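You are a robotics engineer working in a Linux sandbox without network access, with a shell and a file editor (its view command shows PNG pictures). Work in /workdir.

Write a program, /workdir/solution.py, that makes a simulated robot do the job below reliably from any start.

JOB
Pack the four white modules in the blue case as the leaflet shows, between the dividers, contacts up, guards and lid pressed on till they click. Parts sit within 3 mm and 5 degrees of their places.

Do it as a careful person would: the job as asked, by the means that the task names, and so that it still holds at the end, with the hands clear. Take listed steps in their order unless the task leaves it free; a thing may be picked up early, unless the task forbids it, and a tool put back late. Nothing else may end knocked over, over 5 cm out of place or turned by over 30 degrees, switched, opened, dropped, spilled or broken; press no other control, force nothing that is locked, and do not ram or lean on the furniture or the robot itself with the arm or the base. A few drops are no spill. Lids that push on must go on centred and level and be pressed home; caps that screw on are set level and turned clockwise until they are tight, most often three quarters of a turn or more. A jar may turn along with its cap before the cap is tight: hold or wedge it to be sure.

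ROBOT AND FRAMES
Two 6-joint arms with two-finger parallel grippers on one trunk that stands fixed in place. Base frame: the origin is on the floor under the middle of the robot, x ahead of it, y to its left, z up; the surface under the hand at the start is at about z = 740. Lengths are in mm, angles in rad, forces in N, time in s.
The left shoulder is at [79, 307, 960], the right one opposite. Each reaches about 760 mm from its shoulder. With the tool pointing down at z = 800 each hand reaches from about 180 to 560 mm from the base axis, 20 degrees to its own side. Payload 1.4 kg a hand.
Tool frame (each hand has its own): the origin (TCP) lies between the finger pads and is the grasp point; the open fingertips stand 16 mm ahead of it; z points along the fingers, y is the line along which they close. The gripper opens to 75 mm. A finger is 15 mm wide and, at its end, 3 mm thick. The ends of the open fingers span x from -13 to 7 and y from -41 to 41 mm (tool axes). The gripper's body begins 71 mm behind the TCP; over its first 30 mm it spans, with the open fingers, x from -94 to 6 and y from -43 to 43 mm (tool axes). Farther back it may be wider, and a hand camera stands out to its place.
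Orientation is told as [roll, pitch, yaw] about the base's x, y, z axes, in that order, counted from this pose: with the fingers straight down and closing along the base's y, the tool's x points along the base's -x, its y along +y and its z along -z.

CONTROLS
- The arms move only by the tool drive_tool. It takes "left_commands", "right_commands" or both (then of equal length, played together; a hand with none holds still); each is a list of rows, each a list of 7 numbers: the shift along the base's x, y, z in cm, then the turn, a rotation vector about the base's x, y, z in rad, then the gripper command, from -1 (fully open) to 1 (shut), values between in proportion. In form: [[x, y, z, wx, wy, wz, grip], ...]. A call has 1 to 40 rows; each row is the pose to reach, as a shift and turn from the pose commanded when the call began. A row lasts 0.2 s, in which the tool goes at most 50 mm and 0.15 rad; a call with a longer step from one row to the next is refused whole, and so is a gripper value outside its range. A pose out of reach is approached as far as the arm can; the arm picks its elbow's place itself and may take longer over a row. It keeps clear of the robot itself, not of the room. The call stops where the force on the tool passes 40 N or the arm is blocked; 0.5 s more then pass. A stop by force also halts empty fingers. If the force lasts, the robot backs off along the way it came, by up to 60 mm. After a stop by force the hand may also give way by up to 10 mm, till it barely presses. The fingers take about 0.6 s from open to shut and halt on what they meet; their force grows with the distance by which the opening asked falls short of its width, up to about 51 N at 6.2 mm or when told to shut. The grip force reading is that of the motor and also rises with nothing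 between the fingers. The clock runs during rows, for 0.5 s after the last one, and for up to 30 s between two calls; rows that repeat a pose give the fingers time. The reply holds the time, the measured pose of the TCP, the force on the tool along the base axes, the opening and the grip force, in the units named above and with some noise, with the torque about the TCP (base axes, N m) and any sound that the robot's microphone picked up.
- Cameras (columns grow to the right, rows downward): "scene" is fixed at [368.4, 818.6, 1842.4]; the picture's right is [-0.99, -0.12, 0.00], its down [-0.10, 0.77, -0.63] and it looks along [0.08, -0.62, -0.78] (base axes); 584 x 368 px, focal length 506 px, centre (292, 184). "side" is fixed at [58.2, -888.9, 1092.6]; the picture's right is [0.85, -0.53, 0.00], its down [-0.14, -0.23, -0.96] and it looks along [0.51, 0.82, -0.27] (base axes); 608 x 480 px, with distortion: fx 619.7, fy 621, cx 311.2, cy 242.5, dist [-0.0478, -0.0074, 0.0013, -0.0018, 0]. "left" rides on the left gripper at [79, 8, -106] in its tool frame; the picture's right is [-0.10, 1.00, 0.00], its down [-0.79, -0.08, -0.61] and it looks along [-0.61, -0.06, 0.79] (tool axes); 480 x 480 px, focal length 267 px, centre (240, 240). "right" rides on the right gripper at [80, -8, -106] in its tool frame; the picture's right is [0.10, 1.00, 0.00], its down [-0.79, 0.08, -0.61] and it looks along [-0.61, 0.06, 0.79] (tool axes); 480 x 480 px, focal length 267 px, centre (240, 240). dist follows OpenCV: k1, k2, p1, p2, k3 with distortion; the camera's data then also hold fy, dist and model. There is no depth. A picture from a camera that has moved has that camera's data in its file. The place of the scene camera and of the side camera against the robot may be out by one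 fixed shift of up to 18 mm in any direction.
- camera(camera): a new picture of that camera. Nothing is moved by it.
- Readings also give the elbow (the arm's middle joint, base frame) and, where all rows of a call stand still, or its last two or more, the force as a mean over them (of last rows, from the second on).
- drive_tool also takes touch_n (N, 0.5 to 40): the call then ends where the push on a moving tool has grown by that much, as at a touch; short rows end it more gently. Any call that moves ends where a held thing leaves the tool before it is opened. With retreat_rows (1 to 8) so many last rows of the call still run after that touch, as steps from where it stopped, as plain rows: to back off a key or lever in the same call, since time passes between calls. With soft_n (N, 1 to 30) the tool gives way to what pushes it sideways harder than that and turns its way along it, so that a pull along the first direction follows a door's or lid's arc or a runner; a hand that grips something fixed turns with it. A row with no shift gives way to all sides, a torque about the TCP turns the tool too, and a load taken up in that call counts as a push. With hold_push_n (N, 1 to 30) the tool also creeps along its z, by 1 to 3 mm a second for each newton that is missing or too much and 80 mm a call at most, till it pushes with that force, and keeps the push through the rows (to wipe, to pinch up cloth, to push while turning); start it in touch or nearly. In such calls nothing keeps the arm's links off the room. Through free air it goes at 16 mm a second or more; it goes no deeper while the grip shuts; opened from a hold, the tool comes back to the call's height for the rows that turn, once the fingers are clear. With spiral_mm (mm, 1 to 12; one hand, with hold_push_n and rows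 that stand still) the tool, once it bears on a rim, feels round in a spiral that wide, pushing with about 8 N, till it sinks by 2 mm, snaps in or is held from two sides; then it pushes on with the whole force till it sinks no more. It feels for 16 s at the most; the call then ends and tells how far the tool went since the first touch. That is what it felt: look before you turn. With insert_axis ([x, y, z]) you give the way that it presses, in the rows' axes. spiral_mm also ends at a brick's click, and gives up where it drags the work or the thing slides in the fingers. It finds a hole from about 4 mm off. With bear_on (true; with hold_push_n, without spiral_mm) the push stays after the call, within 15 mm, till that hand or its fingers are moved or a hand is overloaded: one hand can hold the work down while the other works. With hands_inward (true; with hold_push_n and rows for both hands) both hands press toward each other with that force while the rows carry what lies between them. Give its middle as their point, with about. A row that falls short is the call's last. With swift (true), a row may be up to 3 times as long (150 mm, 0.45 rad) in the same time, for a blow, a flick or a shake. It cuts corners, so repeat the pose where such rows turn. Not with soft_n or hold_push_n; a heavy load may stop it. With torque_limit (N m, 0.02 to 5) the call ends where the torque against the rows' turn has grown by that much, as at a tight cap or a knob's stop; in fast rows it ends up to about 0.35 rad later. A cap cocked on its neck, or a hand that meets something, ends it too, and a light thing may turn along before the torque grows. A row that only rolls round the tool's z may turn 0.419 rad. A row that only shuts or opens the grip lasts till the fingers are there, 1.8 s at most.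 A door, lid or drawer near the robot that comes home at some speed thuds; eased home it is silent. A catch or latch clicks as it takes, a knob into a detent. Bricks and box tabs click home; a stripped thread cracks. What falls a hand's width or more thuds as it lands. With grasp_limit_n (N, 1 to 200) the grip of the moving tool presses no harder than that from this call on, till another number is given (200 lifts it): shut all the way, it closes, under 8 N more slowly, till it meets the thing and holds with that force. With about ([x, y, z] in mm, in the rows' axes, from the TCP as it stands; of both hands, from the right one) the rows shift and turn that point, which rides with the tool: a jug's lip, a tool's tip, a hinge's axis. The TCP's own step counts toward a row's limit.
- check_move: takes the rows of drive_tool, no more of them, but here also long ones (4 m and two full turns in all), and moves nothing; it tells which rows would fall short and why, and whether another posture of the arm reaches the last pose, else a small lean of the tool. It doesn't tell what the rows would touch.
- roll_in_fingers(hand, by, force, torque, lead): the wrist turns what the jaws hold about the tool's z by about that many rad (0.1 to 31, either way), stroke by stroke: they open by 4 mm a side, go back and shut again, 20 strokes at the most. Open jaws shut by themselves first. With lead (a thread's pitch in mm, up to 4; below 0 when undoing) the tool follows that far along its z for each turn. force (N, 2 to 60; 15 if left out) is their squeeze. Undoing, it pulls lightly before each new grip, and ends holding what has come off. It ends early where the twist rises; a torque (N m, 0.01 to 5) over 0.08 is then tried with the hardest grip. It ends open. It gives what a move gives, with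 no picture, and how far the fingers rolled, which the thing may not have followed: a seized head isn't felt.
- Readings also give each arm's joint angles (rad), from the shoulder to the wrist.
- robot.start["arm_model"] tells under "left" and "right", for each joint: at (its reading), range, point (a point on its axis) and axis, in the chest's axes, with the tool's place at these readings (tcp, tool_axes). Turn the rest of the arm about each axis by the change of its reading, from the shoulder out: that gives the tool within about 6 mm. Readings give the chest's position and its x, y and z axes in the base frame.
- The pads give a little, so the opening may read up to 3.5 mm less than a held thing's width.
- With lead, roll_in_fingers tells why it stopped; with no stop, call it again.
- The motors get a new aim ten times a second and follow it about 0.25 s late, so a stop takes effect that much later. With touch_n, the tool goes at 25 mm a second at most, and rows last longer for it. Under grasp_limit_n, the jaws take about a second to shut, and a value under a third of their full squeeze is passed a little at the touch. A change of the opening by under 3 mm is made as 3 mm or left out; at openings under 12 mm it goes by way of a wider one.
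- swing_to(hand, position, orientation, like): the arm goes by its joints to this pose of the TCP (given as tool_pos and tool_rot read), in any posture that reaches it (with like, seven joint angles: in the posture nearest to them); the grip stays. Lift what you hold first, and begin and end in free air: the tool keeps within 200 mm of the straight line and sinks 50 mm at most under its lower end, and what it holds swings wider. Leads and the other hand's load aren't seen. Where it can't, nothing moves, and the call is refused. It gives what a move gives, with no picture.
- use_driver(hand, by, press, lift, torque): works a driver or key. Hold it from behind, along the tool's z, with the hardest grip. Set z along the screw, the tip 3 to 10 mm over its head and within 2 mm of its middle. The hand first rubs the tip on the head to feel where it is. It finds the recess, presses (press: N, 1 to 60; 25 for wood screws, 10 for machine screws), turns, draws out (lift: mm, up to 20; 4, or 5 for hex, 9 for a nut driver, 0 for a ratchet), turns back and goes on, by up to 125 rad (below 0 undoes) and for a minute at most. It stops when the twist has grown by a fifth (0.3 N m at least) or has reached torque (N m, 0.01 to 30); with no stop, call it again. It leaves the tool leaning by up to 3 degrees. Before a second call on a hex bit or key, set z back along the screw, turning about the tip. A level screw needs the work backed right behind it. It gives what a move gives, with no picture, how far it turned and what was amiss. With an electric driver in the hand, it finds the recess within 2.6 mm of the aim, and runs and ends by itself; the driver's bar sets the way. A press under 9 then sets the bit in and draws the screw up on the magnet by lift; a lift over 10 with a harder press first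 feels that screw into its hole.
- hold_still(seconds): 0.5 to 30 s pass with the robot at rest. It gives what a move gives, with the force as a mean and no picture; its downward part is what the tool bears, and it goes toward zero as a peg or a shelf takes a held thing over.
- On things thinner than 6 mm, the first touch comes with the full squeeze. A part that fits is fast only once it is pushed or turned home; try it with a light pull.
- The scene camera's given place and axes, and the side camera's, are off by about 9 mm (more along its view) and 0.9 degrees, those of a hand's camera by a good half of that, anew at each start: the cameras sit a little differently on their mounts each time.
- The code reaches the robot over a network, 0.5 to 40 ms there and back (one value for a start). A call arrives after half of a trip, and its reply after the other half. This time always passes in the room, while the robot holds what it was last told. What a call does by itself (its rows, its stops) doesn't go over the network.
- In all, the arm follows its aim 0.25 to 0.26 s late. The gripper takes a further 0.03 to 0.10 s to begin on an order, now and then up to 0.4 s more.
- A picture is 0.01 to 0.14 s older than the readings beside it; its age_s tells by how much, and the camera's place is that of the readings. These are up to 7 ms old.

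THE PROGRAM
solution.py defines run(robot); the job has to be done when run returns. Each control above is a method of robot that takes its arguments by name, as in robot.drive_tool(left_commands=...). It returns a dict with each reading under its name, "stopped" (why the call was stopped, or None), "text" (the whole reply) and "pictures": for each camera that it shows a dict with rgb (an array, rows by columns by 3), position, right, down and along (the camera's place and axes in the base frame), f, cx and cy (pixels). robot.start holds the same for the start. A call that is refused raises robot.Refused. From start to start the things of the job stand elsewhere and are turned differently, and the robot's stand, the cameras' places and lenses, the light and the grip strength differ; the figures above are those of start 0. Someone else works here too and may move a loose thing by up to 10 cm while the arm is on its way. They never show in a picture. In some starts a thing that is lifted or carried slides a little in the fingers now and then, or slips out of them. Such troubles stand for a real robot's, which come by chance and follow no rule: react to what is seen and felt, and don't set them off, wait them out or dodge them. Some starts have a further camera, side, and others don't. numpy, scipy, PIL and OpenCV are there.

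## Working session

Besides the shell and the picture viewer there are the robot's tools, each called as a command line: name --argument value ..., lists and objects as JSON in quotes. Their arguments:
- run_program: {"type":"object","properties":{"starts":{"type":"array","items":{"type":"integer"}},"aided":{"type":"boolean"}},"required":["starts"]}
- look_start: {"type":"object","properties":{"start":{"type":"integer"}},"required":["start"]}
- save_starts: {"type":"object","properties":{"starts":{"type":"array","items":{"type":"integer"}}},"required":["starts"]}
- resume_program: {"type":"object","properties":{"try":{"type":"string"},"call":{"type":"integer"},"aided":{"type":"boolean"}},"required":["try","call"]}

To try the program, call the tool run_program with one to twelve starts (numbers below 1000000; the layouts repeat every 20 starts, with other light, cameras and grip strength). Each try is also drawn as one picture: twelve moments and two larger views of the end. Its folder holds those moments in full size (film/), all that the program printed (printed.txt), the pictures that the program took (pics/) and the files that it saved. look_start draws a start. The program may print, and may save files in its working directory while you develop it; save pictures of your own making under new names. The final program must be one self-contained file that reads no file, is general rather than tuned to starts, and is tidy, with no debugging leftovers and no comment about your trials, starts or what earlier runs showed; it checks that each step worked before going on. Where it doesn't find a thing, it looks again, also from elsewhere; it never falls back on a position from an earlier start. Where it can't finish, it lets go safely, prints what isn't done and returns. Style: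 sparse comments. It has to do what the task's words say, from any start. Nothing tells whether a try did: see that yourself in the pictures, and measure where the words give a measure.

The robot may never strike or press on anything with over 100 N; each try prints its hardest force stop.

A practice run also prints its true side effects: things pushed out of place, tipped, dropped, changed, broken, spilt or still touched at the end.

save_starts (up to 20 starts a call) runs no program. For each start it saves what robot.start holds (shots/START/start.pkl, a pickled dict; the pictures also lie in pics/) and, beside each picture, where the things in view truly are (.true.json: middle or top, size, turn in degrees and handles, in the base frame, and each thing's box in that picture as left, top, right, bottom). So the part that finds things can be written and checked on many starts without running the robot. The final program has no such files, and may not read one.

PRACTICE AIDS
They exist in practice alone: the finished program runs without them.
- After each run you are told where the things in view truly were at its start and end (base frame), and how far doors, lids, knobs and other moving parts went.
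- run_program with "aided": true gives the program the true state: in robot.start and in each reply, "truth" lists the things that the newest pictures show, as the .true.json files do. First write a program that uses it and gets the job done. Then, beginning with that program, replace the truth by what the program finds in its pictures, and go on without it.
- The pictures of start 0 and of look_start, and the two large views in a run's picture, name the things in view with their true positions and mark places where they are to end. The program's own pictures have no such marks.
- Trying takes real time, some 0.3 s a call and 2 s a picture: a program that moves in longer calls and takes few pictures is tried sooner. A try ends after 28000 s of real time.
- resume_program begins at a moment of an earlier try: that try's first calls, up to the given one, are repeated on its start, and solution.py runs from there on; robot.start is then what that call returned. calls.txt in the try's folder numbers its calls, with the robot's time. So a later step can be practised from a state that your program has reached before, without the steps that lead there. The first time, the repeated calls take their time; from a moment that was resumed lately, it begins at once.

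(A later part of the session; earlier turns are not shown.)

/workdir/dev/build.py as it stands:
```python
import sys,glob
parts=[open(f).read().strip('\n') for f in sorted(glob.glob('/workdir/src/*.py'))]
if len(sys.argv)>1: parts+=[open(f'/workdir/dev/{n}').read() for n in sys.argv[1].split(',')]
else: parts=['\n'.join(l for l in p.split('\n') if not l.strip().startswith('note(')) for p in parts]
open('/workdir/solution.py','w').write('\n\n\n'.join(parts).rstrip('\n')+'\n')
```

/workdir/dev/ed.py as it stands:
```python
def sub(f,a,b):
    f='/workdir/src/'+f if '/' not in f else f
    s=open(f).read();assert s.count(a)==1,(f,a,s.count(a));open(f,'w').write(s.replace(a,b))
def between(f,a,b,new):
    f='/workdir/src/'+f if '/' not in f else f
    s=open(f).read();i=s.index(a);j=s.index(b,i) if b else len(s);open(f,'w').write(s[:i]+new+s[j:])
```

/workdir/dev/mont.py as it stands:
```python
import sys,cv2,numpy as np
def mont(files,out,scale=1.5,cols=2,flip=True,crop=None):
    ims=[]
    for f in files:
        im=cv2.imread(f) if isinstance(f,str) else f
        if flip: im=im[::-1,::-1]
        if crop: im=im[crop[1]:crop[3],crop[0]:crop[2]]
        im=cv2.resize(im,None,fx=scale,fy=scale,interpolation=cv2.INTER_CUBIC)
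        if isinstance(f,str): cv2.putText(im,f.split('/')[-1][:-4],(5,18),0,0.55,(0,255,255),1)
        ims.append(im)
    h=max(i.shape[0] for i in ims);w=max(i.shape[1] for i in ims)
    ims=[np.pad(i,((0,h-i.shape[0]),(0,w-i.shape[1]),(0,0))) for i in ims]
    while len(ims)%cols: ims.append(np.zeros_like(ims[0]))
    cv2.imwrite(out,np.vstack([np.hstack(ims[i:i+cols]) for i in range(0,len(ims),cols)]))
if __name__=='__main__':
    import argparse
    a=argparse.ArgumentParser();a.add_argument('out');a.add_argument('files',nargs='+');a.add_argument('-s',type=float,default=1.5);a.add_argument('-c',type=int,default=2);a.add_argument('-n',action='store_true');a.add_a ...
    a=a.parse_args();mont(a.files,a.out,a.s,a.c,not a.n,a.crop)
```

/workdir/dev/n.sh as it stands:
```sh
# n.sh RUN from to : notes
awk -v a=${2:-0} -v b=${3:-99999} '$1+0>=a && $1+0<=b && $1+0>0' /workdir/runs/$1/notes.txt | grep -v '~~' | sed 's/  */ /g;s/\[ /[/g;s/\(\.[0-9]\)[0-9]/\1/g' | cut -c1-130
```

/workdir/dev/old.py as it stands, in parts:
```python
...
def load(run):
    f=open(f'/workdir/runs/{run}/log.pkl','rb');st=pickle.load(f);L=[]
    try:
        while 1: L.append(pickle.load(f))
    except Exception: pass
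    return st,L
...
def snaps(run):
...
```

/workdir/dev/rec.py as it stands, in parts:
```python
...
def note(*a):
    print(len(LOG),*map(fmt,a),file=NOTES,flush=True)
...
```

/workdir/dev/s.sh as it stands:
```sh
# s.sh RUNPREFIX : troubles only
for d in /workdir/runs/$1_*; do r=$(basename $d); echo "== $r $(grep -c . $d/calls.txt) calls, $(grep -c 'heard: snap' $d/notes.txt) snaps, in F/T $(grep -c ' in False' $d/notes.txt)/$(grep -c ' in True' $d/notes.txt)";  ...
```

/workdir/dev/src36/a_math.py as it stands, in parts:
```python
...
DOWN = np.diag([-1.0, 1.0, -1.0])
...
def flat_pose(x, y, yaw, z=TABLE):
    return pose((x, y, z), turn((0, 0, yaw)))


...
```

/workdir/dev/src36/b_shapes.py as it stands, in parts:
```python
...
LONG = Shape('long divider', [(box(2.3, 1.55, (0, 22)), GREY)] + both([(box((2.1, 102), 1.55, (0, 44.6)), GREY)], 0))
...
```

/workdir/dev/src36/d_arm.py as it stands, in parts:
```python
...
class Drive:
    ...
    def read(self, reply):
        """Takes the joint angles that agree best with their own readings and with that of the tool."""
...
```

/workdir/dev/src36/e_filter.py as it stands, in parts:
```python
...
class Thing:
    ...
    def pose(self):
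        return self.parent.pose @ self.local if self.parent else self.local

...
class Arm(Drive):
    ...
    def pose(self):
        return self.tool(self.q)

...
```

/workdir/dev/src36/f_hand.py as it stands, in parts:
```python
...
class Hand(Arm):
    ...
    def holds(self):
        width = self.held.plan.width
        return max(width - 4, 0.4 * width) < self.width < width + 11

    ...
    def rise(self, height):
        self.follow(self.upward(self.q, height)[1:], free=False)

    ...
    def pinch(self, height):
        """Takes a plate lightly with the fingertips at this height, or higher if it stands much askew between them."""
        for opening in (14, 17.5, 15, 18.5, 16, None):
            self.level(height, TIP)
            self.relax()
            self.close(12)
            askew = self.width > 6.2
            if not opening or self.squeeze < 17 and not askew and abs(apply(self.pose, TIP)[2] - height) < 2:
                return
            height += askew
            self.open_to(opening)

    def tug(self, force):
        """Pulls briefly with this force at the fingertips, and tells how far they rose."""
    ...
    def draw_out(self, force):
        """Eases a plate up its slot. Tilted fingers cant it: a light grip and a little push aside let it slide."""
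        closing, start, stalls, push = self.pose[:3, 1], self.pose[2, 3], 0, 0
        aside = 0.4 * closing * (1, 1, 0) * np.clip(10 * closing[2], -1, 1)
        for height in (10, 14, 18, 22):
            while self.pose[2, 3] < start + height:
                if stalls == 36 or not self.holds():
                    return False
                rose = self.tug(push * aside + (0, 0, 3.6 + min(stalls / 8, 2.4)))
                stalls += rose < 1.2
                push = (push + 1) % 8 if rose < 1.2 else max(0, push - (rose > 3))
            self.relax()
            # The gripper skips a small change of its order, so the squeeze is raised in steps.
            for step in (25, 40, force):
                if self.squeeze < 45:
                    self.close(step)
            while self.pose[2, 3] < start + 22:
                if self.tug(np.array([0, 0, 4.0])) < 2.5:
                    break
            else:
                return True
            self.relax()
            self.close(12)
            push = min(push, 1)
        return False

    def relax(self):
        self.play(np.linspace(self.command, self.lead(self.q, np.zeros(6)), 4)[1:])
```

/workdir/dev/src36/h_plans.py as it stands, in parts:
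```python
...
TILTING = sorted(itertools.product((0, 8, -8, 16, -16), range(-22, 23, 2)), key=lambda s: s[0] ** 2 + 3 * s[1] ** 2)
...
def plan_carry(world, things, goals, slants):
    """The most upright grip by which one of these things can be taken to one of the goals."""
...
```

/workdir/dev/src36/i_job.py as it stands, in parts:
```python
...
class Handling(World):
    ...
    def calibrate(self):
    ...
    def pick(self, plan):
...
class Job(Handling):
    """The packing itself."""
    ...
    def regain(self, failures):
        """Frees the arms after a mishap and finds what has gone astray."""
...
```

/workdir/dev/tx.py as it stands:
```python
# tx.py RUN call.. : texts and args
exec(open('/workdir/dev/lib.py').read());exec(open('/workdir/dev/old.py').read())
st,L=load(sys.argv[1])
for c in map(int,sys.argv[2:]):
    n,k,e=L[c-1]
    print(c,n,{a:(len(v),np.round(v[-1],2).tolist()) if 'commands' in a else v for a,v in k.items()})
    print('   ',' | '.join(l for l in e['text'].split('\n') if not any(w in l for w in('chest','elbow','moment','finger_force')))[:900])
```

run_program --starts '[214,230,221,222,223,224,225,226,227,228,229,231]'

```text
start 214: the program ran to its end; ended at 530 s after 307 calls; force stops 0; side effects: none; picture: runs/036_start214/film.png
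truly, at the start (base frame, mm): transit case middle [560.0, -101.0, 764.0], turned -86.0 degrees; long divider middle [595.0, 180.0, 771.0], turned -90.0 degrees; long divider middle [640.0, 180.0, 771.0], turned -90.0 degrees; cross divider middle [550.0, 180.0, 771.0], turned -90.0 degrees; white module middle [383.0, -234.0, 772.0], turned 0.0 degrees; white module middle [478.0, -304.0, 772.0], turned -23.0 degrees; white module middle [381.0, -419.0, 772.0], turned 3.0 degrees; white module middle [410.0, -506.0, 772.0], turned 2.0 degrees; contact guard middle [400.0, -11.0, 746.0], turned 9.0 degrees; contact guard middle [543.0, 65.0, 746.0], turned 4.0 degrees; contact guard middle [379.0, 114.0, 746.0], turned -26.0 degrees; contact guard middle [426.0, 238.0, 746.0], turned -176.0 degrees; case lid middle [633.0, -367.0, 773.0], turned -107.0 degrees
truly, at the end (base frame, mm): transit case middle [368.0, 33.0, 764.0], turned -90.0 degrees; long divider middle [595.0, 180.0, 771.0], turned -90.0 degrees; long divider middle [678.0, 171.0, 747.0], turned -95.0 degrees; cross divider middle [550.0, 180.0, 771.0], turned -90.0 degrees; white module middle [383.0, -234.0, 772.0], turned 0.0 degrees; white module middle [478.0, -304.0, 772.0], turned -23.0 degrees; white module middle [381.0, -419.0, 772.0], turned 3.0 degrees; white module middle [410.0, -506.0, 772.0], turned 2.0 degrees; contact guard middle [351.0, 331.0, 746.0], turned 6.0 degrees; contact guard middle [543.0, 65.0, 746.0], turned 4.0 degrees; contact guard middle [466.0, 372.0, 746.0], turned 10.0 degrees; contact guard middle [426.0, 238.0, 746.0], turned -176.0 degrees; case lid middle [633.0, -367.0, 773.0], turned -107.0 degrees
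Stopped: the long divider did not come with the fingers. Not packed: 2 x long divider, 1 x cross divider, 4 x module, 4 x guard, 1 x lid

start 230: the program ran to its end; ended at 1058 s after 718 calls; force stops 0; side effects: none; picture: runs/036_start230/film.png
truly, at the start (base frame, mm): transit case middle [536.0, -47.0, 764.0], turned -90.0 degrees; long divider middle [545.0, 230.0, 771.0], turned -90.0 degrees; long divider middle [590.0, 230.0, 771.0], turned -90.0 degrees; cross divider middle [500.0, 230.0, 771.0], turned -90.0 degrees; white module middle [370.0, -209.0, 772.0], turned 18.0 degrees; white module middle [398.0, -298.0, 772.0], turned -8.0 degrees; white module middle [406.0, -369.0, 772.0], turned 9.0 degrees; white module middle [462.0, -471.0, 772.0], turned 13.0 degrees; contact guard middle [330.0, 61.0, 746.0], turned -3.0 degrees; contact guard middle [376.0, 148.0, 746.0], turned -28.0 degrees; contact guard middle [462.0, 130.0, 746.0], turned -22.0 degrees; contact guard middle [415.0, 294.0, 746.0], turned -46.0 degrees; case lid middle [560.0, -296.0, 773.0], turned -85.0 degrees
truly, at the end (base frame, mm): transit case middle [372.0, 5.0, 764.0], turned -89.0 degrees; long divider middle [386.0, 5.0, 767.0], turned -89.0 degrees; long divider middle [358.0, 5.0, 767.0], turned 91.0 degrees; cross divider middle [372.0, 4.0, 767.0], turned 0.0 degrees; white module middle [405.0, -44.0, 776.0], turned 91.0 degrees; white module middle [403.0, 54.0, 776.0], turned 91.0 degrees; white module middle [338.0, 54.0, 776.0], turned 91.0 degrees; white module middle [340.0, -45.0, 776.0], turned 91.0 degrees; contact guard middle [338.0, 54.0, 805.0], turned -89.0 degrees; contact guard middle [403.0, 54.0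, 805.0], turned -89.0 degrees; contact guard middle [340.0, -45.0, 805.0], turned -89.0 degrees; contact guard middle [405.0, -44.0, 805.0], turned -89.0 degrees; case lid middle [372.0, 5.0, 812.0], turned 91.0 degrees
The case is packed and its lid has clicked.

start 221: the program ran to its end; ended at 1164 s after 801 calls; force stops 0; side effects: none; picture: runs/036_start221/film.png
truly, at the start (base frame, mm): transit case middle [585.0, -105.0, 764.0], turned -152.0 degrees; long divider middle [595.0, 180.0, 771.0], turned -90.0 degrees; long divider middle [640.0, 180.0, 771.0], turned -90.0 degrees; cross divider middle [550.0, 180.0, 771.0], turned -90.0 degrees; white module middle [389.0, -211.0, 772.0], turned 7.0 degrees; white module middle [439.0, -289.0, 772.0], turned 3.0 degrees; white module middle [417.0, -394.0, 772.0], turned -6.0 degrees; white module middle [445.0, -466.0, 772.0], turned 26.0 degrees; contact guard middle [384.0, -20.0, 746.0], turned -27.0 degrees; contact guard middle [373.0, 119.0, 746.0], turned -115.0 degrees; contact guard middle [454.0, 205.0, 746.0], turned 10.0 degrees; contact guard middle [355.0, 236.0, 746.0], turned -11.0 degrees; case lid middle [602.0, -377.0, 773.0], turned -93.0 degrees
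truly, at the end (base frame, mm): transit case middle [385.0, -17.0, 764.0], turned -93.0 degrees; long divider middle [399.0, -18.0, 767.0], turned 87.0 degrees; long divider middle [370.0, -17.0, 767.0], turned 88.0 degrees; cross divider middle [384.0, -18.0, 767.0], turned 177.0 degrees; white module middle [349.0, -66.0, 776.0], turned 87.0 degrees; white module middle [419.0, 29.0, 776.0], turned 87.0 degrees; white module middle [353.0, 32.0, 776.0], turned 87.0 degrees; white module middle [415.0, -69.0, 776.0], turned 87.0 degrees; contact guard middle [349.0, -66.0, 805.0], turned -93.0 degrees; contact guard middle [419.0, 29.0, 805.0], turned 88.0 degrees; contact guard middle [415.0, -69.0, 805.0], turned -93.0 degrees; contact guard middle [353.0, 32.0, 805.0], turned -93.0 degrees; case lid middle [385.0, -17.0, 812.0], turned -93.0 degrees
The case is packed and its lid has clicked.

start 222: the program ran to its end; ended at 1060 s after 720 calls; force stops 0; side effects: none; picture: runs/036_start222/film.png
truly, at the start (base frame, mm): transit case middle [594.0, -58.0, 764.0], turned -102.0 degrees; long divider middle [595.0, 230.0, 771.0], turned -90.0 degrees; long divider middle [640.0, 230.0, 771.0], turned -90.0 degrees; cross divider middle [550.0, 230.0, 771.0], turned -90.0 degrees; white module middle [392.0, -204.0, 772.0], turned 10.0 degrees; white module middle [483.0, -273.0, 772.0], turned 7.0 degrees; white module middle [483.0, -360.0, 772.0], turned -168.0 degrees; white module middle [373.0, -436.0, 772.0], turned -1.0 degrees; contact guard middle [466.0, 48.0, 746.0], turned 1.0 degrees; contact guard middle [368.0, 85.0, 746.0], turned 7.0 degrees; contact guard middle [431.0, 217.0, 746.0], turned -20.0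 degrees; contact guard middle [419.0, 302.0, 746.0], turned 19.0 degrees; case lid middle [625.0, -330.0, 773.0], turned -92.0 degrees
truly, at the end (base frame, mm): transit case middle [376.0, -17.0, 764.0], turned -90.0 degrees; long divider middle [390.0, -18.0, 767.0], turned 90.0 degrees; long divider middle [362.0, -18.0, 767.0], turned 90.0 degrees; cross divider middle [376.0, -18.0, 767.0], turned 180.0 degrees; white module middle [342.0, 33.0, 776.0], turned 90.0 degrees; white module middle [342.0, -68.0, 776.0], turned 90.0 degrees; white module middle [409.0, 31.0, 776.0], turned -90.0 degrees; white module middle [408.0, -68.0, 776.0], turned 90.0 degrees; contact guard middle [408.0, -68.0, 805.0], turned -90.0 degrees; contact guard middle [342.0, 33.0, 805.0], turned -90.0 degrees; contact guard middle [409.0, 31.0, 805.0], turned -90.0 degrees; contact guard middle [342.0, -68.0, 805.0], turned -90.0 degrees; case lid middle [376.0, -17.0, 812.0], turned -90.0 degrees
The case is packed and its lid has clicked.

start 223: the program ran to its end; ended at 1144 s after 738 calls; force stops 0; side effects: none; picture: runs/036_start223/film.png
truly, at the start (base frame, mm): transit case middle [505.0, -176.0, 764.0], turned 91.0 degrees; long divider middle [545.0, 130.0, 771.0], turned -90.0 degrees; long divider middle [590.0, 130.0, 771.0], turned -90.0 degrees; cross divider middle [500.0, 130.0, 771.0], turned -90.0 degrees; white module middle [368.0, -222.0, 772.0], turned 9.0 degrees; white module middle [336.0, -285.0, 772.0], turned -2.0 degrees; white module middle [368.0, -369.0, 772.0], turned 14.0 degrees; white module middle [352.0, -542.0, 772.0], turned 8.0 degrees; contact guard middle [380.0, 12.0, 746.0], turned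 135.0 degrees; contact guard middle [351.0, 114.0, 746.0], turned 8.0 degrees; contact guard middle [435.0, 167.0, 746.0], turned 160.0 degrees; contact guard middle [508.0, 287.0, 746.0], turned 35.0 degrees; case lid middle [573.0, -468.0, 773.0], turned -106.0 degrees
truly, at the end (base frame, mm): transit case middle [350.0, -22.0, 764.0], turned 88.0 degrees; long divider middle [336.0, -22.0, 767.0], turned 88.0 degrees; long divider middle [364.0, -23.0, 767.0], turned 88.0 degrees; cross divider middle [350.0, -23.0, 767.0], turned -4.0 degrees; white module middle [380.0, -73.0, 776.0], turned 87.0 degrees; white module middle [319.0, 29.0, 776.0], turned 88.0 degrees; white module middle [315.0, -69.0, 776.0], turned 87.0 degrees; white module middle [384.0, 24.0, 776.0], turned 88.0 degrees; contact guard middle [315.0, -69.0, 805.0], turned 88.0 degrees; contact guard middle [380.0, -73.0, 805.0], turned -93.0 degrees; contact guard middle [384.0, 24.0, 805.0], turned 88.0 degrees; case lid middle [350.0, -22.0, 812.0], turned -92.0 degrees
The case is packed and its lid has clicked.

start 224: the program ran to its end; ended at 1059 s after 674 calls; force stops 0; side effects: none; picture: runs/036_start224/film.png
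truly, at the start (base frame, mm): transit case middle [572.0, -44.0, 764.0], turned -10.0 degrees; long divider middle [595.0, 230.0, 771.0], turned -90.0 degrees; long divider middle [640.0, 230.0, 771.0], turned -90.0 degrees; cross divider middle [550.0, 230.0, 771.0], turned -90.0 degrees; white module middle [492.0, -210.0, 772.0], turned 36.0 degrees; white module middle [465.0, -291.0, 772.0], turned -2.0 degrees; white module middle [483.0, -342.0, 772.0], turned 4.0 degrees; white module middle [537.0, -478.0, 772.0], turned -19.0 degrees; contact guard middle [387.0, 67.0, 746.0], turned 3.0 degrees; contact guard middle [402.0, 205.0, 746.0], turned -6.0 degrees; contact guard middle [404.0, 274.0, 746.0], turned 21.0 degrees; contact guard middle [385.0, 348.0, 746.0], turned -28.0 degrees; case lid middle [612.0, -278.0, 773.0], turned -90.0 degrees
truly, at the end (base frame, mm): transit case middle [370.0, -4.0, 764.0], turned -89.0 degrees; long divider middle [355.0, -5.0, 767.0], turned 91.0 degrees; long divider middle [384.0, -4.0, 767.0], turned 91.0 degrees; cross divider middle [370.0, -5.0, 767.0], turned -179.0 degrees; white module middle [402.0, -55.0, 776.0], turned 91.0 degrees; white module middle [401.0, 45.0, 776.0], turned 91.0 degrees; white module middle [336.0, 44.0, 776.0], turned 90.0 degrees; white module middle [337.0, -55.0, 776.0], turned 91.0 degrees; contact guard middle [401.0, 45.0, 805.0], turned -90.0 degrees; contact guard middle [337.0, -55.0, 805.0], turned -89.0 degrees; contact guard middle [336.0, 44.0, 805.0], turned -89.0 degrees; contact guard middle [402.0, -55.0, 805.0], turned -90.0 degrees; case lid middle [370.0, -4.0, 812.0], turned -90.0 degrees
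The case is packed and its lid has clicked.

start 225: the program ran to its end; ended at 1125 s after 747 calls; force stops 0; side effects: none; picture: runs/036_start225/film.png
truly, at the start (base frame, mm): transit case middle [573.0, -143.0, 764.0], turned 50.0 degrees; long divider middle [595.0, 130.0, 771.0], turned -90.0 degrees; long divider middle [640.0, 130.0, 771.0], turned -90.0 degrees; cross divider middle [550.0, 130.0, 771.0], turned -90.0 degrees; white module middle [392.0, -251.0, 772.0], turned 9.0 degrees; white module middle [441.0, -363.0, 772.0], turned -22.0 degrees; white module middle [465.0, -458.0, 772.0], turned 17.0 degrees; white module middle [494.0, -569.0, 772.0], turned 11.0 degrees; contact guard middle [361.0, -108.0, 746.0], turned -1.0 degrees; contact guard middle [536.0, 31.0, 746.0], turned -8.0 degrees; contact guard middle [363.0, 141.0, 746.0], turned 21.0 degrees; contact guard middle [445.0, 167.0, 746.0], turned -46.0 degrees; case lid middle [604.0, -395.0, 773.0], turned -91.0 degrees
truly, at the end (base frame, mm): transit case middle [381.0, -46.0, 764.0], turned 89.0 degrees; long divider middle [395.0, -46.0, 767.0], turned 89.0 degrees; long divider middle [367.0, -45.0, 767.0], turned -91.0 degrees; cross divider middle [381.0, -46.0, 767.0], turned 178.0 degrees; white module middle [414.0, 1.0, 776.0], turned 89.0 degrees; white module middle [349.0, 5.0, 776.0], turned 89.0 degrees; white module middle [346.0, -96.0, 776.0], turned 89.0 degrees; white module middle [412.0, -97.0, 776.0], turned 89.0 degrees; contact guard middle [414.0, 1.0, 805.0], turned 89.0 degrees; contact guard middle [412.0, -97.0, 805.0], turned -91.0 degrees; contact guard middle [349.0, 5.0, 805.0], turned -91.0 degrees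; contact guard middle [346.0, -96.0, 805.0], turned -91.0 degrees; case lid middle [381.0, -46.0, 812.0], turned -91.0 degrees
The case is packed and its lid has clicked.

start 226: the program ran to its end; ended at 1104 s after 713 calls; force stops 0; side effects: none; picture: runs/036_start226/film.png
truly, at the start (base frame, mm): transit case middle [385.0, -256.0, 764.0], turned 179.0 degrees; long divider middle [495.0, 80.0, 771.0], turned -90.0 degrees; long divider middle [540.0, 80.0, 771.0], turned -90.0 degrees; cross divider middle [450.0, 80.0, 771.0], turned -90.0 degrees; white module middle [289.0, -359.0, 772.0], turned -16.0 degrees; white module middle [288.0, -445.0, 772.0], turned 5.0 degrees; white module middle [401.0, -502.0, 772.0], turned -37.0 degrees; white module middle [328.0, -600.0, 772.0], turned -18.0 degrees; contact guard middle [504.0, -96.0, 746.0], turned -7.0 degrees; contact guard middle [405.0, -61.0, 746.0], turned 156.0 degrees; contact guard middle [307.0, 88.0, 746.0], turned 0.0 degrees; contact guard middle [289.0, 177.0, 746.0], turned 91.0 degrees; case lid middle [607.0, -472.0, 773.0], turned -118.0 degrees
truly, at the end (base frame, mm): transit case middle [336.0, -22.0, 764.0], turned 98.0 degrees; long divider middle [321.0, -24.0, 767.0], turned -82.0 degrees; long divider middle [350.0, -20.0, 767.0], turned 98.0 degrees; cross divider middle [336.0, -22.0, 767.0], turned 8.0 degrees; white module middle [360.0, 31.0, 776.0], turned 98.0 degrees; white module middle [295.0, 22.0, 776.0], turned 98.0 degrees; white module middle [374.0, -66.0, 776.0], turned 98.0 degrees; white module middle [310.0, -76.0, 776.0], turned 99.0 degrees; contact guard middle [295.0, 22.0, 805.0], turned 98.0 degrees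; contact guard middle [374.0, -66.0, 805.0], turned -82.0 degrees; contact guard middle [360.0, 31.0, 805.0], turned -82.0 degrees; contact guard middle [310.0, -76.0, 805.0], turned -82.0 degrees; case lid middle [336.0, -22.0, 812.0], turned -82.0 degrees
The case is packed and its lid has clicked.

start 227: the program ran to its end; ended at 1154 s after 778 calls; force stops 0; side effects: none; picture: runs/036_start227/film.png
truly, at the start (base frame, mm): transit case middle [507.0, -145.0, 764.0], turned -105.0 degrees; long divider middle [545.0, 130.0, 771.0], turned -90.0 degrees; long divider middle [590.0, 130.0, 771.0], turned -90.0 degrees; cross divider middle [500.0, 130.0, 771.0], turned -90.0 degrees; white module middle [328.0, -226.0, 772.0], turned 23.0 degrees; white module middle [352.0, -351.0, 772.0], turned -10.0 degrees; white module middle [356.0, -440.0, 772.0], turned 10.0 degrees; white module middle [453.0, -555.0, 772.0], turned 39.0 degrees; contact guard middle [359.0, -70.0, 746.0], turned -9.0 degrees; contact guard middle [379.0, 36.0, 746.0], turned 25.0 degrees; contact guard middle [427.0, 128.0, 746.0], turned 1.0 degrees; contact guard middle [432.0, 240.0, 746.0], turned 6.0 degrees; case lid middle [576.0, -452.0, 773.0], turned -91.0 degrees
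truly, at the end (base frame, mm): transit case middle [358.0, -42.0, 764.0], turned -97.0 degrees; long divider middle [372.0, -44.0, 767.0], turned 83.0 degrees; long divider middle [344.0, -41.0, 767.0], turned 83.0 degrees; cross divider middle [358.0, -43.0, 767.0], turned -7.0 degrees; white module middle [319.0, -88.0, 776.0], turned 83.0 degrees; white module middle [396.0, 1.0, 776.0], turned 83.0 degrees; white module middle [332.0, 10.0, 776.0], turned 82.0 degrees; white module middle [384.0, -95.0, 776.0], turned 82.0 degrees; contact guard middle [332.0, 10.0, 805.0], turned -97.0 degrees; contact guard middle [396.0, 1.0, 805.0], turned -98.0 degrees; contact guard middle [319.0, -88.0, 805.0], turned -97.0 degrees; contact guard middle [384.0, -95.0, 805.0], turned -98.0 degrees; case lid middle [358.0, -42.0, 812.0], turned -97.0 degrees
The case is packed and its lid has clicked.

start 228: the program ran to its end; ended at 1124 s after 735 calls; force stops 0; side effects: none; picture: runs/036_start228/film.png
truly, at the start (base frame, mm): transit case middle [571.0, -112.0, 764.0], turned -103.0 degrees; long divider middle [595.0, 180.0, 771.0], turned -90.0 degrees; long divider middle [640.0, 180.0, 771.0], turned -90.0 degrees; cross divider middle [550.0, 180.0, 771.0], turned -90.0 degrees; white module middle [404.0, -256.0, 772.0], turned -22.0 degrees; white module middle [405.0, -341.0, 772.0], turned -8.0 degrees; white module middle [445.0, -398.0, 772.0], turned 3.0 degrees; white module middle [414.0, -462.0, 772.0], turned -11.0 degrees; contact guard middle [437.0, -49.0, 746.0], turned 19.0 degrees; contact guard middle [380.0, 107.0, 746.0], turned -16.0 degrees; contact guard middle [429.0, 185.0, 746.0], turned -171.0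 degrees; contact guard middle [464.0, 284.0, 746.0], turned 28.0 degrees; case lid middle [612.0, -375.0, 773.0], turned -89.0 degrees
truly, at the end (base frame, mm): transit case middle [377.0, -14.0, 764.0], turned -91.0 degrees; long divider middle [391.0, -15.0, 767.0], turned 89.0 degrees; long divider middle [362.0, -14.0, 767.0], turned 89.0 degrees; cross divider middle [377.0, -15.0, 767.0], turned -2.0 degrees; white module middle [345.0, 37.0, 776.0], turned 88.0 degrees; white module middle [410.0, 33.0, 776.0], turned 89.0 degrees; white module middle [342.0, -63.0, 776.0], turned 89.0 degrees; white module middle [407.0, -66.0, 776.0], turned 89.0 degrees; contact guard middle [342.0, -63.0, 805.0], turned 89.0 degrees; contact guard middle [345.0, 37.0, 805.0], turned -92.0 degrees; contact guard middle [410.0, 33.0, 805.0], turned 89.0 degrees; contact guard middle [407.0, -66.0, 805.0], turned -92.0 degrees; case lid middle [377.0, -14.0, 812.0], turned 89.0 degrees
The case is packed and its lid has clicked.

start 229: the program ran to its end; ended at 1143 s after 738 calls; force stops 0; side effects: none; picture: runs/036_start229/film.png
truly, at the start (base frame, mm): transit case middle [439.0, -264.0, 764.0], turned 165.0 degrees; long divider middle [545.0, 30.0, 771.0], turned -90.0 degrees; long divider middle [590.0, 30.0, 771.0], turned -90.0 degrees; cross divider middle [500.0, 30.0, 771.0], turned -90.0 degrees; white module middle [403.0, -403.0, 772.0], turned 14.0 degrees; white module middle [349.0, -491.0, 772.0], turned 7.0 degrees; white module middle [475.0, -476.0, 772.0], turned -19.0 degrees; white module middle [478.0, -586.0, 772.0], turned -75.0 degrees; contact guard middle [484.0, -85.0, 746.0], turned -15.0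 degrees; contact guard middle [400.0, -133.0, 746.0], turned 37.0 degrees; contact guard middle [379.0, 29.0, 746.0], turned 21.0 degrees; contact guard middle [456.0, 142.0, 746.0], turned -10.0 degrees; case lid middle [658.0, -514.0, 773.0], turned -111.0 degrees
truly, at the end (base frame, mm): transit case middle [364.0, -2.0, 764.0], turned 82.0 degrees; long divider middle [349.0, -1.0, 767.0], turned -98.0 degrees; long divider middle [378.0, -5.0, 767.0], turned 82.0 degrees; cross divider middle [363.0, -3.0, 767.0], turned -8.0 degrees; white module middle [323.0, -47.0, 776.0], turned 82.0 degrees; white module middle [388.0, -57.0, 776.0], turned 82.0 degrees; white module middle [402.0, 42.0, 776.0], turned 82.0 degrees; white module middle [336.0, 49.0, 776.0], turned 82.0 degrees; contact guard middle [336.0, 49.0, 805.0], turned 82.0 degrees; contact guard middle [388.0, -57.0, 805.0], turned 83.0 degrees; contact guard middle [323.0, -47.0, 805.0], turned -98.0 degrees; contact guard middle [402.0, 42.0, 805.0], turned -98.0 degrees; case lid middle [364.0, -2.0, 812.0], turned -98.0 degrees
The case is packed and its lid has clicked.

start 231: the program ran to its end; ended at 1215 s after 794 calls; force stops 0; side effects: none; picture: runs/036_start231/film.png
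truly, at the start (base frame, mm): transit case middle [465.0, -310.0, 764.0], turned -88.0 degrees; long divider middle [495.0, -20.0, 771.0], turned -90.0 degrees; long divider middle [540.0, -20.0, 771.0], turned -90.0 degrees; cross divider middle [450.0, -20.0, 771.0], turned -90.0 degrees; white module middle [271.0, -339.0, 772.0], turned 32.0 degrees; white module middle [435.0, -534.0, 772.0], turned 10.0 degrees; white module middle [294.0, -576.0, 772.0], turned 7.0 degrees; white module middle [328.0, -657.0, 772.0], turned -13.0 degrees; contact guard middle [341.0, -176.0, 746.0], turned -3.0 degrees; contact guard middle [318.0, -105.0, 746.0], turned 19.0 degrees; contact guard middle [303.0, 21.0, 746.0], turned -8.0 degrees; contact guard middle [304.0, 98.0, 746.0], turned -20.0 degrees; case lid middle [615.0, -581.0, 773.0], turned -111.0 degrees
truly, at the end (base frame, mm): transit case middle [341.0, -19.0, 764.0], turned -90.0 degrees; long divider middle [327.0, -19.0, 767.0], turned -90.0 degrees; long divider middle [356.0, -19.0, 767.0], turned 90.0 degrees; cross divider middle [341.0, -19.0, 767.0], turned 180.0 degrees; white module middle [373.0, -69.0, 776.0], turned 89.0 degrees; white module middle [308.0, 29.0, 776.0], turned 90.0 degrees; white module middle [308.0, -68.0, 776.0], turned 90.0 degrees; white module middle [374.0, 31.0, 776.0], turned 90.0 degrees; contact guard middle [308.0, 29.0, 805.0], turned 90.0 degrees; contact guard middle [374.0, 31.0, 805.0], turned -91.0 degrees; contact guard middle [373.0, -69.0, 805.0], turned -91.0 degrees; contact guard middle [308.0, -68.0, 805.0], turned -90.0 degrees; case lid middle [341.0, -19.0, 812.0], turned -90.0 degrees
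The case is packed and its lid has clicked.
```

```bash
cd /workdir; sh dev/s.sh 036 160 14; sh dev/n.sh 036_start214 85 320 | head -60; cat dev/jl.py | head -20; cat dev/tip.py
```

```text
== 036_start214 307 calls, 0 snaps, in F/T 0/0
120 STOPPED stopped in row 4 (left hand): the held thing left the tool; the commanded pose is now the measured one
125 width 0.0
128 MISHAP the long divider did not come with the fingers
142 width 0.0
145 MISHAP the long divider did not come with the fingers
162 width 0.3
165 MISHAP the long divider did not come with the fingers
191 width 0.0
194 MISHAP the long divider did not come with the fingers
207 width 0.0
210 MISHAP the long divider did not come with the fingers
227 width 0.3
230 MISHAP the long divider did not come with the fingers
249 width 0.0
== 036_start221 801 calls, 5 snaps, in F/T 2/14
== 036_start222 720 calls, 5 snaps, in F/T 0/14
== 036_start223 738 calls, 5 snaps, in F/T 0/14
== 036_start224 674 calls, 5 snaps, in F/T 0/14
414 MISHAP the guard is not where it was
== 036_start225 747 calls, 5 snaps, in F/T 0/14
60 STOPPED stopped in row 8 (right hand): the held thing left the tool; the commanded pose is now the measured one
60 MISHAP the right arm did not get to its aim
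61 DROPPED guard [360.2 -108.1 796.9]
668 MISHAP the lid is not where it was
== 036_start226 713 calls, 5 snaps, in F/T 1/14
== 036_start227 778 calls, 5 snaps, in F/T 1/14
63 MISHAP the guard is not where it was
== 036_start228 735 calls, 5 snaps, in F/T 0/14
== 036_start229 738 calls, 5 snaps, in F/T 0/14
667 MISHAP the lid is not where it was
== 036_start230 718 calls, 5 snaps, in F/T 0/14
== 036_start231 794 calls, 5 snaps, in F/T 0/14
89 PACK long divider left [639.8 173.8 748.4 ] [-0. -0.5 3.0]
111 pick error [-0.8 1.8 1.1 -0.0 0. -0. ] 0.9
120 STOPPED stopped in row 4 (left hand): the held thing left the tool; the commanded pose is now the measured one
125 width 0.0
128 MISHAP the long divider did not come with the fingers
129 PACK long divider left [639.0 173.9 748.5] [-0.2 -0.4 3.0]
142 pick error [0.4 0.0 -0.0 0. -0. 0. ] 0.8
142 width 0.0
145 MISHAP the long divider did not come with the fingers
147 PACK long divider left [638.7 172.8 748.6] [-0.2 -0.4 3.0]
162 pick error [-0.4 0.4 0.9 -0. -0. -0. ] 0.8
162 width 0.3
165 MISHAP the long divider did not come with the fingers
167 PACK long divider left [638.6 172.8 748.6] [-0. -0.5 3.0]
191 pick error [-1.4 0.7 -0.1 -0.0 0. -0. ] 0.9
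191 width 0.0
194 MISHAP the long divider did not come with the fingers
196 PACK long divider left [638.7 172.8 748.6] [-0.2 0.5 -3.0]
207 pick error [-0.6 0.2 -0.6 -0. 0. 0. ] 0.8
207 width 0.0
210 MISHAP the long divider did not come with the fingers
212 PACK long divider left [638.7 172.7 748.6] [-0.2 0.5 -3.0]
227 pick error [0.7 -3.5 0.1 0.0 0. -0. ] 0.8
227 width 0.3
230 MISHAP the long divider did not come with the fingers
232 PACK long divider left [638.7 172.6 748.6] [0.3 -0.2 -0.0]
249 pick error [0.3 0.1 -0.7 -0.0 -0.0 0. ] 0.9
249 width 0.0
252 MISHAP the long divider did not come with the fingers
254 PACK long divider left [638.2 172.1 748.9] [0.3 -0.2 -0.0]
265 pick error [0.3 0.1 -0.9 0.0 0. 0. ] 0.9
265 width 0.0
268 MISHAP the long divider did not come with the fingers
270 PACK long divider left [638.2 172.0 748.9] [0.3 -0.1 -0.0]
282 pick error [0.1 -0.2 -0.5 0.0 -0. -0. ] 0.9
282 width 0.0
285 MISHAP the long divider did not come with the fingers
287 PACK long divider left [638.3 171.9 748.9] [0.3 -0.1 -0.0]
300 pick error [0.3 0.2 0.1 0. -0. -0. ] 0.9
300 width 0.0
303 MISHAP the long divider did not come with the fingers
307 real 493.9 cpu 33.9
# jl.py RUN a b : joint log from the raw record (no replay)
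exec(open('/workdir/dev/lib.py').read());exec(open('/workdir/dev/old.py').read())
st,L=load(sys.argv[1]);a,b=int(sys.argv[2]),int(sys.argv[3])
class R: start=st
F=Filter();H={s:Arm(R,s,F) for s in('left','right')};f=lambda v:' '.join('%4.0f'%x for x in v)
for c,(n,k,e) in enumerate(L[:b],1):
    if n=='camera': continue
    else:
        h=H[k.get('hand') or list(k)[0].split('_')[0]];q=h.q;t=h.pose;w=str(len(list(k.values())[0]))
        for x in H.values(): x.read(e)
    if c>=a: print(c,h.side[0],w.ljust(3),'dq',f((h.q-q)*1e3),'| d',h.pose[:3,3]-t[:3,3],*(['F',np.array(e[h.side+'_force']).round(),h.width] if n!='camera' else []))
print('q',h.q.round(2))
exec(open('/workdir/dev/lib.py').read());exec(open('/workdir/dev/old.py').read())
import inspect
def views_of(run,side,n):
    st,L=load(run)
    class R: start=st
    J=Job(R);h={x.side:x for x in J.hands}[side]
    V=[View(st['pictures'][side],np.eye(4))]
    for name,k,e in L:
        if name=='camera' and k['camera']==side and len(V)<n:
            p=e['pictures'][side];V.append(View({**p,'rgb':cv2.imdecode(p['rgb'],1)},np.eye(4)))
    return J,h,V
if __name__=='__main__':
    src=open('/workdir/src/c_vision.py').read();src=src[src.index('class TipFit'):]
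    src=src.replace("        self.found = norm(miss)","        self.miss,self.px,self.shift=miss,found,untwist(inv(guess)@self.pose)\n        self.found = norm(miss)")
    exec(src)
    for run in sys.argv[1:]:
      for run in sorted(glob.glob(f'/workdir/runs/{run}*')):
        run=run.split('/')[-1];out=run
        for side in('left','right'):
            J,h,V=views_of(run,side,3)
            f=TipFit(V,inv(h.camera.local),h.width)
            out+=f' | {side[0]} {f.found} '+(f'miss {norm(f.miss):.1f} {f.shift*np.repeat([1,1e3],3)}' if hasattr(f,'miss') else '')
        print(out)
```

```bash
cd /workdir && python3 dev/jl.py 036_start214 98 130; python3 dev/tx.py 036_start214 119 120 121 122 | cut -c1-200 | head -60; python3 - <<'E'
import sys;sys.argv=['x']
exec(open('/workdir/dev/lib.py').read());exec(open('/workdir/dev/old.py').read())
print([c for c in snaps('036_start214') if 85<c<150])
E
```

```text
98 l 3   dq   -1    0    0    0   -0    0 | d [-0.1 -0.  -0.1] F [-0.  1.  1.] 27.3
99 l 3   dq    1    1    3    0    0   -0 | d [-1.1  0.1 -1.7] F [-2.  0.  2.] 27.3
100 l 3   dq   -0    7   -7    5    0    0 | d [-0.   0.  -2.1] F [-1.  0. -0.] 27.3
101 l 2   dq   -1    0    0   -4   -0   -0 | d [ 0.3 -0.  -0. ] F [-2.  1.  1.] 5.4
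102 l 2   dq    0    0    0    0    0    0 | d [0. 0. 0.] F [-3.  0.  0.] 5.4
103 l 2   dq    2   -0   -0    6    1    0 | d [-0.9  0.1 -0.3] F [-1.  0. -0.] 14.4
104 l 3   dq    0   -1    0    0   -0    0 | d [-0.  0. -0.] F [ 2. -0. -0.] 14.4
105 l 3   dq    0    0    0    0   -0   -0 | d [-0.  0. -0.] F [ 0.  0. -1.] 14.4
106 l 3   dq   -0   -0    0    1    0    0 | d [-0.2  0.  -0.1] F [-0. -0. -0.] 14.4
107 l 3   dq   -0   -0    0    0    0   -0 | d [-0.  0. -0.] F [-0.  0.  0.] 14.4
108 l 3   dq    1    0   -3    2    0    0 | d [ 0.2 -0.   0.5] F [-6.  1. -0.] 14.4
109 l 3   dq   -1    0    0   -2   -1   -0 | d [0. 0. 0.] F [0. 0. 0.] 14.4
110 l 2   dq    0   -1   -0   -3    1    2 | d [ 0.7 -0.1  0.3] F [ 3. -0.  1.] 5.1
111 l 2   dq    0    0    0    0    0    0 | d [0. 0. 0.] F [ 3. -1.  0.] 5.1
112 l 4   dq    1   -1   -1    0   -1    0 | d [ 0.4 -0.1  0.7] F [ 3. -1. -3.] 5.1
113 l 4   dq   -1   -1    1   -0   -0   -0 | d [ 0.2 -0.1  0.8] F [ 6.  0. -1.] 5.1
114 l 4   dq    1    0    0   -0    0    0 | d [ 0. -0. -0.] F [-0. -0. -3.] 5.1
115 l 4   dq   -3   -0   -0   -0   -0   -0 | d [ 0.  -0.   0.1] F [ 3.  1. -3.] 5.1
116 l 4   dq   -2    0    0   -2   -0    0 | d [0.5 0.4 0.1] F [ 6. -0. -1.] 5.1
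117 l 4   dq   -1   -0   -0   -0   -2   -0 | d [0.1 0.4 0.1] F [-0.  0. -2.] 5.1
118 l 4   dq   -0   -0   -0    0   -2    0 | d [-0.  -0.3  0.1] F [ 0.  0. -2.] 5.1
119 l 4   dq   -1   -0   -8   12   -3    0 | d [-0.1 -0.1  1.8] F [-5.  1. -3.] 5.1
120 l 4   dq   -1    1  -45  -50   -9    5 | d [22.6 -3.7 20.4] F [-0.  0.  0.] 0.0
121 l 4   dq    2   -0    0    0    2    2 | d [ 0.1 -0.   0. ] F [ 0. -0.  1.] 0.0
122 l 3   dq   -0    1   -1   -0   -2    0 | d [ 0.1 -0.  -0.2] F [-3.  0. -0.] 0.0
123 l 2   dq   -0    0   -0   -0    0    0 | d [ 0. -0.  0.] F [-2.  0. -0.] 0.0
124 l 2   dq    0    0    0    0    0    0 | d [0. 0. 0.] F [-3. -1.  1.] 0.0
125 l 2   dq   -0   -0   -0    0   -0   -0 | d [ 0. -0.  0.] F [-3.  2. -0.] 0.0
126 l 3   dq    0    0    0    0    0    0 | d [0. 0. 0.] F [-3. -0. -0.] 0.0
127 l 2   dq    0    0   -0   -0   -0    0 | d [ 0. -0.  0.] F [ 0. -1.  1.] 18.9
128 l 6   dq   -1  -14  -92  124    0   -2 | d [-2.2  0.3 27.5] F [ 0. -0. -2.] 18.9
129 r 5   dq    0    0    0    0    0    0 | d [0. 0. 0.] F [-1. -1. -1.] 18.6
130 l 6   dq  -42    7   -7   86 -138  -49 | d [-20.2   3.9  -2.1] F [-6.  0.  0.] 27.0
q [0.1 1.1 0.8 0.9 1.4 1.6]
119 drive_tool {'left_commands': (4, [0.17, 0.08, 0.13, 0.0, -0.01, 0.0, 1.0])}
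    time_s: 198.9 | left_tool_pos: [632.7, 179.7, 802.7] | left_tool_rot: [-0.339, 0.021, 1.503] | left_force: [-4.9, 1.3, -3.0] | left_gripper_width: 5.1 | left_joint angles: [0.133, 1.091, 0.0, 0.93
120 drive_tool {'left_commands': (4, [-0.04, -0.01, 0.18, -0.0, 0.0, -0.0, 1.0])}
    time_s: 200.8 | left_tool_pos: [655.4, 175.9, 822.8] | left_tool_rot: [-0.433, 0.036, 1.503] | left_force: [-0.5, 0.1, 0.5] | left_gripper_width: 0.0 | left_joint angles: [0.131, 1.091, 0.0, 0.888
121 swing_to {'hand': 'left', 'position': [655.489709365256, 175.98536455581365, 822.9191082171537], 'orientation': [-0.4323360174469857, 0.03609944003962773, 1.5014203551912249], 'like': [0.131242834
    time_s: 201.6 | left_tool_pos: [655.3, 175.4, 822.8] | left_tool_rot: [-0.433, 0.036, 1.501] | left_force: [0.4, -0.1, 0.8] | left_gripper_width: 0.0 | left_joint angles: [0.133, 1.091, 0.0, 0.888
122 drive_tool {'left_commands': (3, [-0.13, -0.04, -0.24, 0.0, 0.01, 0.0, 1.0])}
    time_s: 202.7 | left_tool_pos: [655.4, 175.1, 822.6] | left_tool_rot: [-0.431, 0.037, 1.501] | left_force: [-2.6, 0.0, -0.2] | left_gripper_width: 0.0 | left_joint angles: [0.133, 1.093, 0.0, 0.88
[89, 91, 93, 131, 133, 149]
```

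```bash
cd /workdir && cat > dev/tugs.py <<'E'
exec(open('/workdir/dev/lib.py').read());exec(open('/workdir/dev/old.py').read())
for run in sorted(r.split('/')[-1] for a in sys.argv[1:] for r in glob.glob(f'/workdir/runs/{a}*')):
    N=[l.split() for l in open(f'/workdir/runs/{run}/notes.txt')];starts=[]
    for i,l in enumerate(N):
        if l[1:3]==['PACK','long']:
            p=[m for m in N[i:] if m[1]=='pick']
            if p: starts.append(int(p[0][0]))
    f=open(f'/workdir/runs/{run}/log.pkl','rb');st=pickle.load(f);L=[pickle.load(f) for _ in range(starts[1]+45)]
    for s in starts[:2]:
        side=list(L[s-1][1])[0].split('_')[0];e0=L[s-1][2];p0=np.array(e0[side+'_tool_pos']);ax=Rotation.from_euler('xyz',e0[side+'_tool_rot']).as_matrix()@DOWN
        tip=lambda e:np.array(e[side+'_tool_pos'])+16*(Rotation.from_euler('xyz',e[side+'_tool_rot']).as_matrix()@DOWN)[:,2]
        tilt=abs(ax[2,1])
        if tilt<0.2: continue
        out='';last=tip(e0);z0=last[2]
        for n,k,e in L[s:s+45]:
            rows=k.get(side+'_commands')
            if rows is None or len(rows)>4: break
            d=tip(e)-last;last=tip(e)
            if len(rows)==4: out+=' .' if abs(d[2])<1.2 and abs(d[0])<1.5 else ' %.0f/%.0f'%(d[2],d[0])
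            elif len(rows)==2 and not out.endswith('G'): out+=' G'
            if e[side+'_gripper_width']<1: out+=' LOST';break
        print(run[:3],run[9:],'t%.2f w%.1f'%(tilt,e0[side+'_gripper_width']),out)
E
python3 dev/tugs.py 032 033 035 036
```

```text
032 185 t0.32 w5.1  1/0 . . . . . . . . . . . 3/0 1/0 3/1 4/1 G 1/-0 G 3/1 6/1 G . G 5/2 G 1/0 G 8/4 G
032 185 t0.40 w4.8  5/0 4/0 16/9 G
032 189 t0.25 w4.3  . . . . . . 1/0 2/1 1/0 6/2 G 2/-1 G 4/1 G 4/0 5/-1
032 189 t0.20 w3.2  . . . . . . . 2/2 0/-2 . . 1/1 3/1 1/0 G . G 2/2 3/1 2/1 G 2/1 G 13/12 GTraceback (most recent call last):
  File "/workdir/dev/tugs.py", line 8, in <module>
    f=open(f'/workdir/runs/{run}/log.pkl','rb');st=pickle.load(f);L=[pickle.load(f) for _ in range(starts[1]+45)]
                                                                                                   ~~~~~~^^^
IndexError: list index out of range
```

```bash
cd /workdir && sed -i "s/^    f=open(f'\/workdir\/runs\/{run}\/log.pkl'/    if len(starts)<2: continue\n&/" dev/tugs.py && python3 dev/tugs.py 032 033 035 036 | cut -c1-200
```

```text
032 185 t0.32 w5.1  1/0 . . . . . . . . . . . 3/0 1/0 3/1 4/1 G 1/-0 G 3/1 6/1 G . G 5/2 G 1/0 G 8/4 G
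032 185 t0.40 w4.8  5/0 4/0 16/9 G
032 189 t0.25 w4.3  . . . . . . 1/0 2/1 1/0 6/2 G 2/-1 G 4/1 G 4/0 5/-1
032 189 t0.20 w3.2  . . . . . . . 2/2 0/-2 . . 1/1 3/1 1/0 G . G 2/2 3/1 2/1 G 2/1 G 13/12 G
032 192 t0.34 w5.0  . 3/-0 7/1 G . G 2/0 . 5/1 G . G 7/3 G 15/13
032 194 t0.32 w4.4  1/1 . . . . . 7/1 2/-0 G 1/0 G 3/0 8/5 G 16/10
032 198 t0.32 w4.9  . . . . 2/0 4/1 2/-0 3/1 G . G . 4/1 G 5/0 14/9
032 199 t0.31 w5.2  . . . . . 2/1 5/1 9/3 G . G 3/1 G . G 7/2 G 2/-0 G 12/9 G
033 200 t0.34 w5.1  . . . . . . . 1/1 1/-1 2/-1 3/0 G . G 5/2 3/0 G 2/-0 G 5/3 G 2/1 G 9/8 G
033 201 t0.30 w4.9  . . 5/2 2/-0 2/0 4/0 G 1/0 G 8/-0 G 14/11
033 202 t0.31 w5.0  . . . . 5/1 1/-1 2/0 3/0 G . G 1/1 2/-0 2/0 G 2/0 G 11/10 G
033 204 t0.30 w4.3  1/1 2/-0 5/0 5/-0 G 1/-0 G 3/1 3/1 G 13/9
033 208 t0.31 w3.4  8/1 3/-0 G 2/0 G 5/-0 3/-0 G 4/-0 15/9
033 209 t0.24 w4.3  . . . . . . . 1/-0 4/-0 4/1 G . G 8/2 G 12/8
033 209 t0.27 w3.4  1/0 . 3/-0 2/-0 5/1 G 2/1 G 6/1 8/5 G 18/11
033 216 t0.32 w5.1  . . . . . . . . . . . . . . 2/1 3/1 2/1 G . G 2/1 3/0 5/0 G . G 18/13 G
035 200 t0.33 w4.9  . . . . . . . . . . 1/0 2/-1 3/1 4/3 G . G 4/2 G . G 4/1 3/0 G 3/0 G 12/10 G
035 205 t0.35 w5.4  1/1 . . . . . . 2/1 . 0/-2 2/-1 5/-0 G 2/-0 G . 4/0 G 5/0 14/11
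035 205 t0.25 w4.3  1/1 . . 7/-0 21/14 G
035 212 t0.34 w5.0  . 3/0 . 3/0 3/-0 G . G 5/0 2/-0 G . G 3/1 10/10 G
035 214 t0.32 w4.5  . . . . . 2/0 4/-0 5/1 G 2/-0 G 3/-1 15/11 G
035 218 t0.34 w5.4  . . . . . 3/0 . 4/1 3/0 G 9/9 17/13
035 219 t0.31 w5.2  1/1 . . 3/1 3/1 5/1 G . G 5/1 6/1 G 11/8
035 220 t0.34 w5.2  . . . . . . . . . . . . 2/1 4/1 G . G 2/1 7/1 G 7/8
036 214 t0.33 w5.1  . . . . . . . 2/-0 21/24 LOST
036 214 t0.32 w0.0  LOST
036 221 t0.30 w4.6  1/0 . . . 1/0 2/1 8/3 G 1/0 G 4/-0 5/1 G 8/8
036 222 t0.32 w4.7  . . . . . 5/2 4/1 G 1/0 G 4/1 6/0 G 14/13
036 224 t0.30 w4.6  1/1 2/-0 3/0 . 1/0 2/0 G . G 5/1 6/-0 G 13/12
036 225 t0.34 w4.8  1/0 . . . . . . . . . 2/-0 3/0 . 3/1 G . G 6/2 3/0 G 2/-0 G 15/13 G
036 225 t0.22 w4.2  . 2/0 . . . 3/1 3/1 . G . G . . 2/-0 2/0 10/12 G
036 228 t0.35 w4.8  2/0 . . . . . . . . . . . . . 3/1 -0/-2 2/0 2/1 G 2/-1 G 6/0 G 10/10
036 229 t0.25 w4.3  . . 1/-0 2/-0 2/-0 6/2 G . G 3/1 5/0 G 6/2
```

```bash
cd /workdir && python3 - <<'E'
exec(open('/workdir/dev/ed.py').read())
between('f_hand.py','''        closing, start, stalls, push =''','''            self.relax()
            # The gripper skips''','''        closing, start, push, lift = self.pose[:3, 1], self.pose[2, 3], 0, 3.0
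        aside = closing * (1, 1, 0) * np.clip(10 * closing[2], -1, 1)
        for height in (10, 14, 18, 22):
            while self.pose[2, 3] < start + height:
                if lift > 6 or not self.holds():
                    return False
                # The push is kept just short of what frees the plate, or the hand would spring away with it.
                rose = self.tug(push * aside + (0, 0, lift))
                note('tug', push, lift, rose, self.width)
                push = push + 0.25 if rose < 1 else max(0, push - 0.25 * min(rose, 4))
                if push > 3:
                    push, lift = 0, lift + 0.75
''')
sub('f_hand.py','            push = min(push, 1)\n','            push = 0\n')
E
cat > dev/pull.py <<'E'
def _run(robot):
    global clearance
    J=Job(robot);J.calibrate();J.regain(0);clearance=lambda *a:99
    t=max([t for t in J.things if t.shape is LONG],key=lambda t:t.pose[0,3])
    plan=plan_carry(J,[t],[flat_pose(375,0,s*np.pi/2,744.5) for s in(1,-1)],TILTING)
    note('PACK','long divider')
    try: J.pick(plan);note('PACK','long divider');note('pick');J.left.rise(30);print('ok',J.left.holds(),len(LOG))
    except Mishap as e: print(e)
E
python3 dev/build.py rec.py,pull.py; sed -n '/def draw_out/,/def relax/p' src/f_hand.py
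```

```text
    def draw_out(self, force):
        """Eases a plate up its slot. Tilted fingers cant it: a light grip and a little push aside let it slide."""
        closing, start, push, lift = self.pose[:3, 1], self.pose[2, 3], 0, 3.0
        aside = closing * (1, 1, 0) * np.clip(10 * closing[2], -1, 1)
        for height in (10, 14, 18, 22):
            while self.pose[2, 3] < start + height:
                if lift > 6 or not self.holds():
                    return False
                # The push is kept just short of what frees the plate, or the hand would spring away with it.
                rose = self.tug(push * aside + (0, 0, lift))
                note('tug', push, lift, rose, self.width)
                push = push + 0.25 if rose < 1 else max(0, push - 0.25 * min(rose, 4))
                if push > 3:
                    push, lift = 0, lift + 0.75
            self.relax()
            # The gripper skips a small change of its order, so the squeeze is raised in steps.
            for step in (25, 40, force):
                if self.squeeze < 45:
                    self.close(step)
            while self.pose[2, 3] < start + 22:
                if self.tug(np.array([0, 0, 4.0])) < 2.5:
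                    break
            else:
                return True
            self.relax()
            self.close(12)
            push = 0
        return False

    def relax(self):
```

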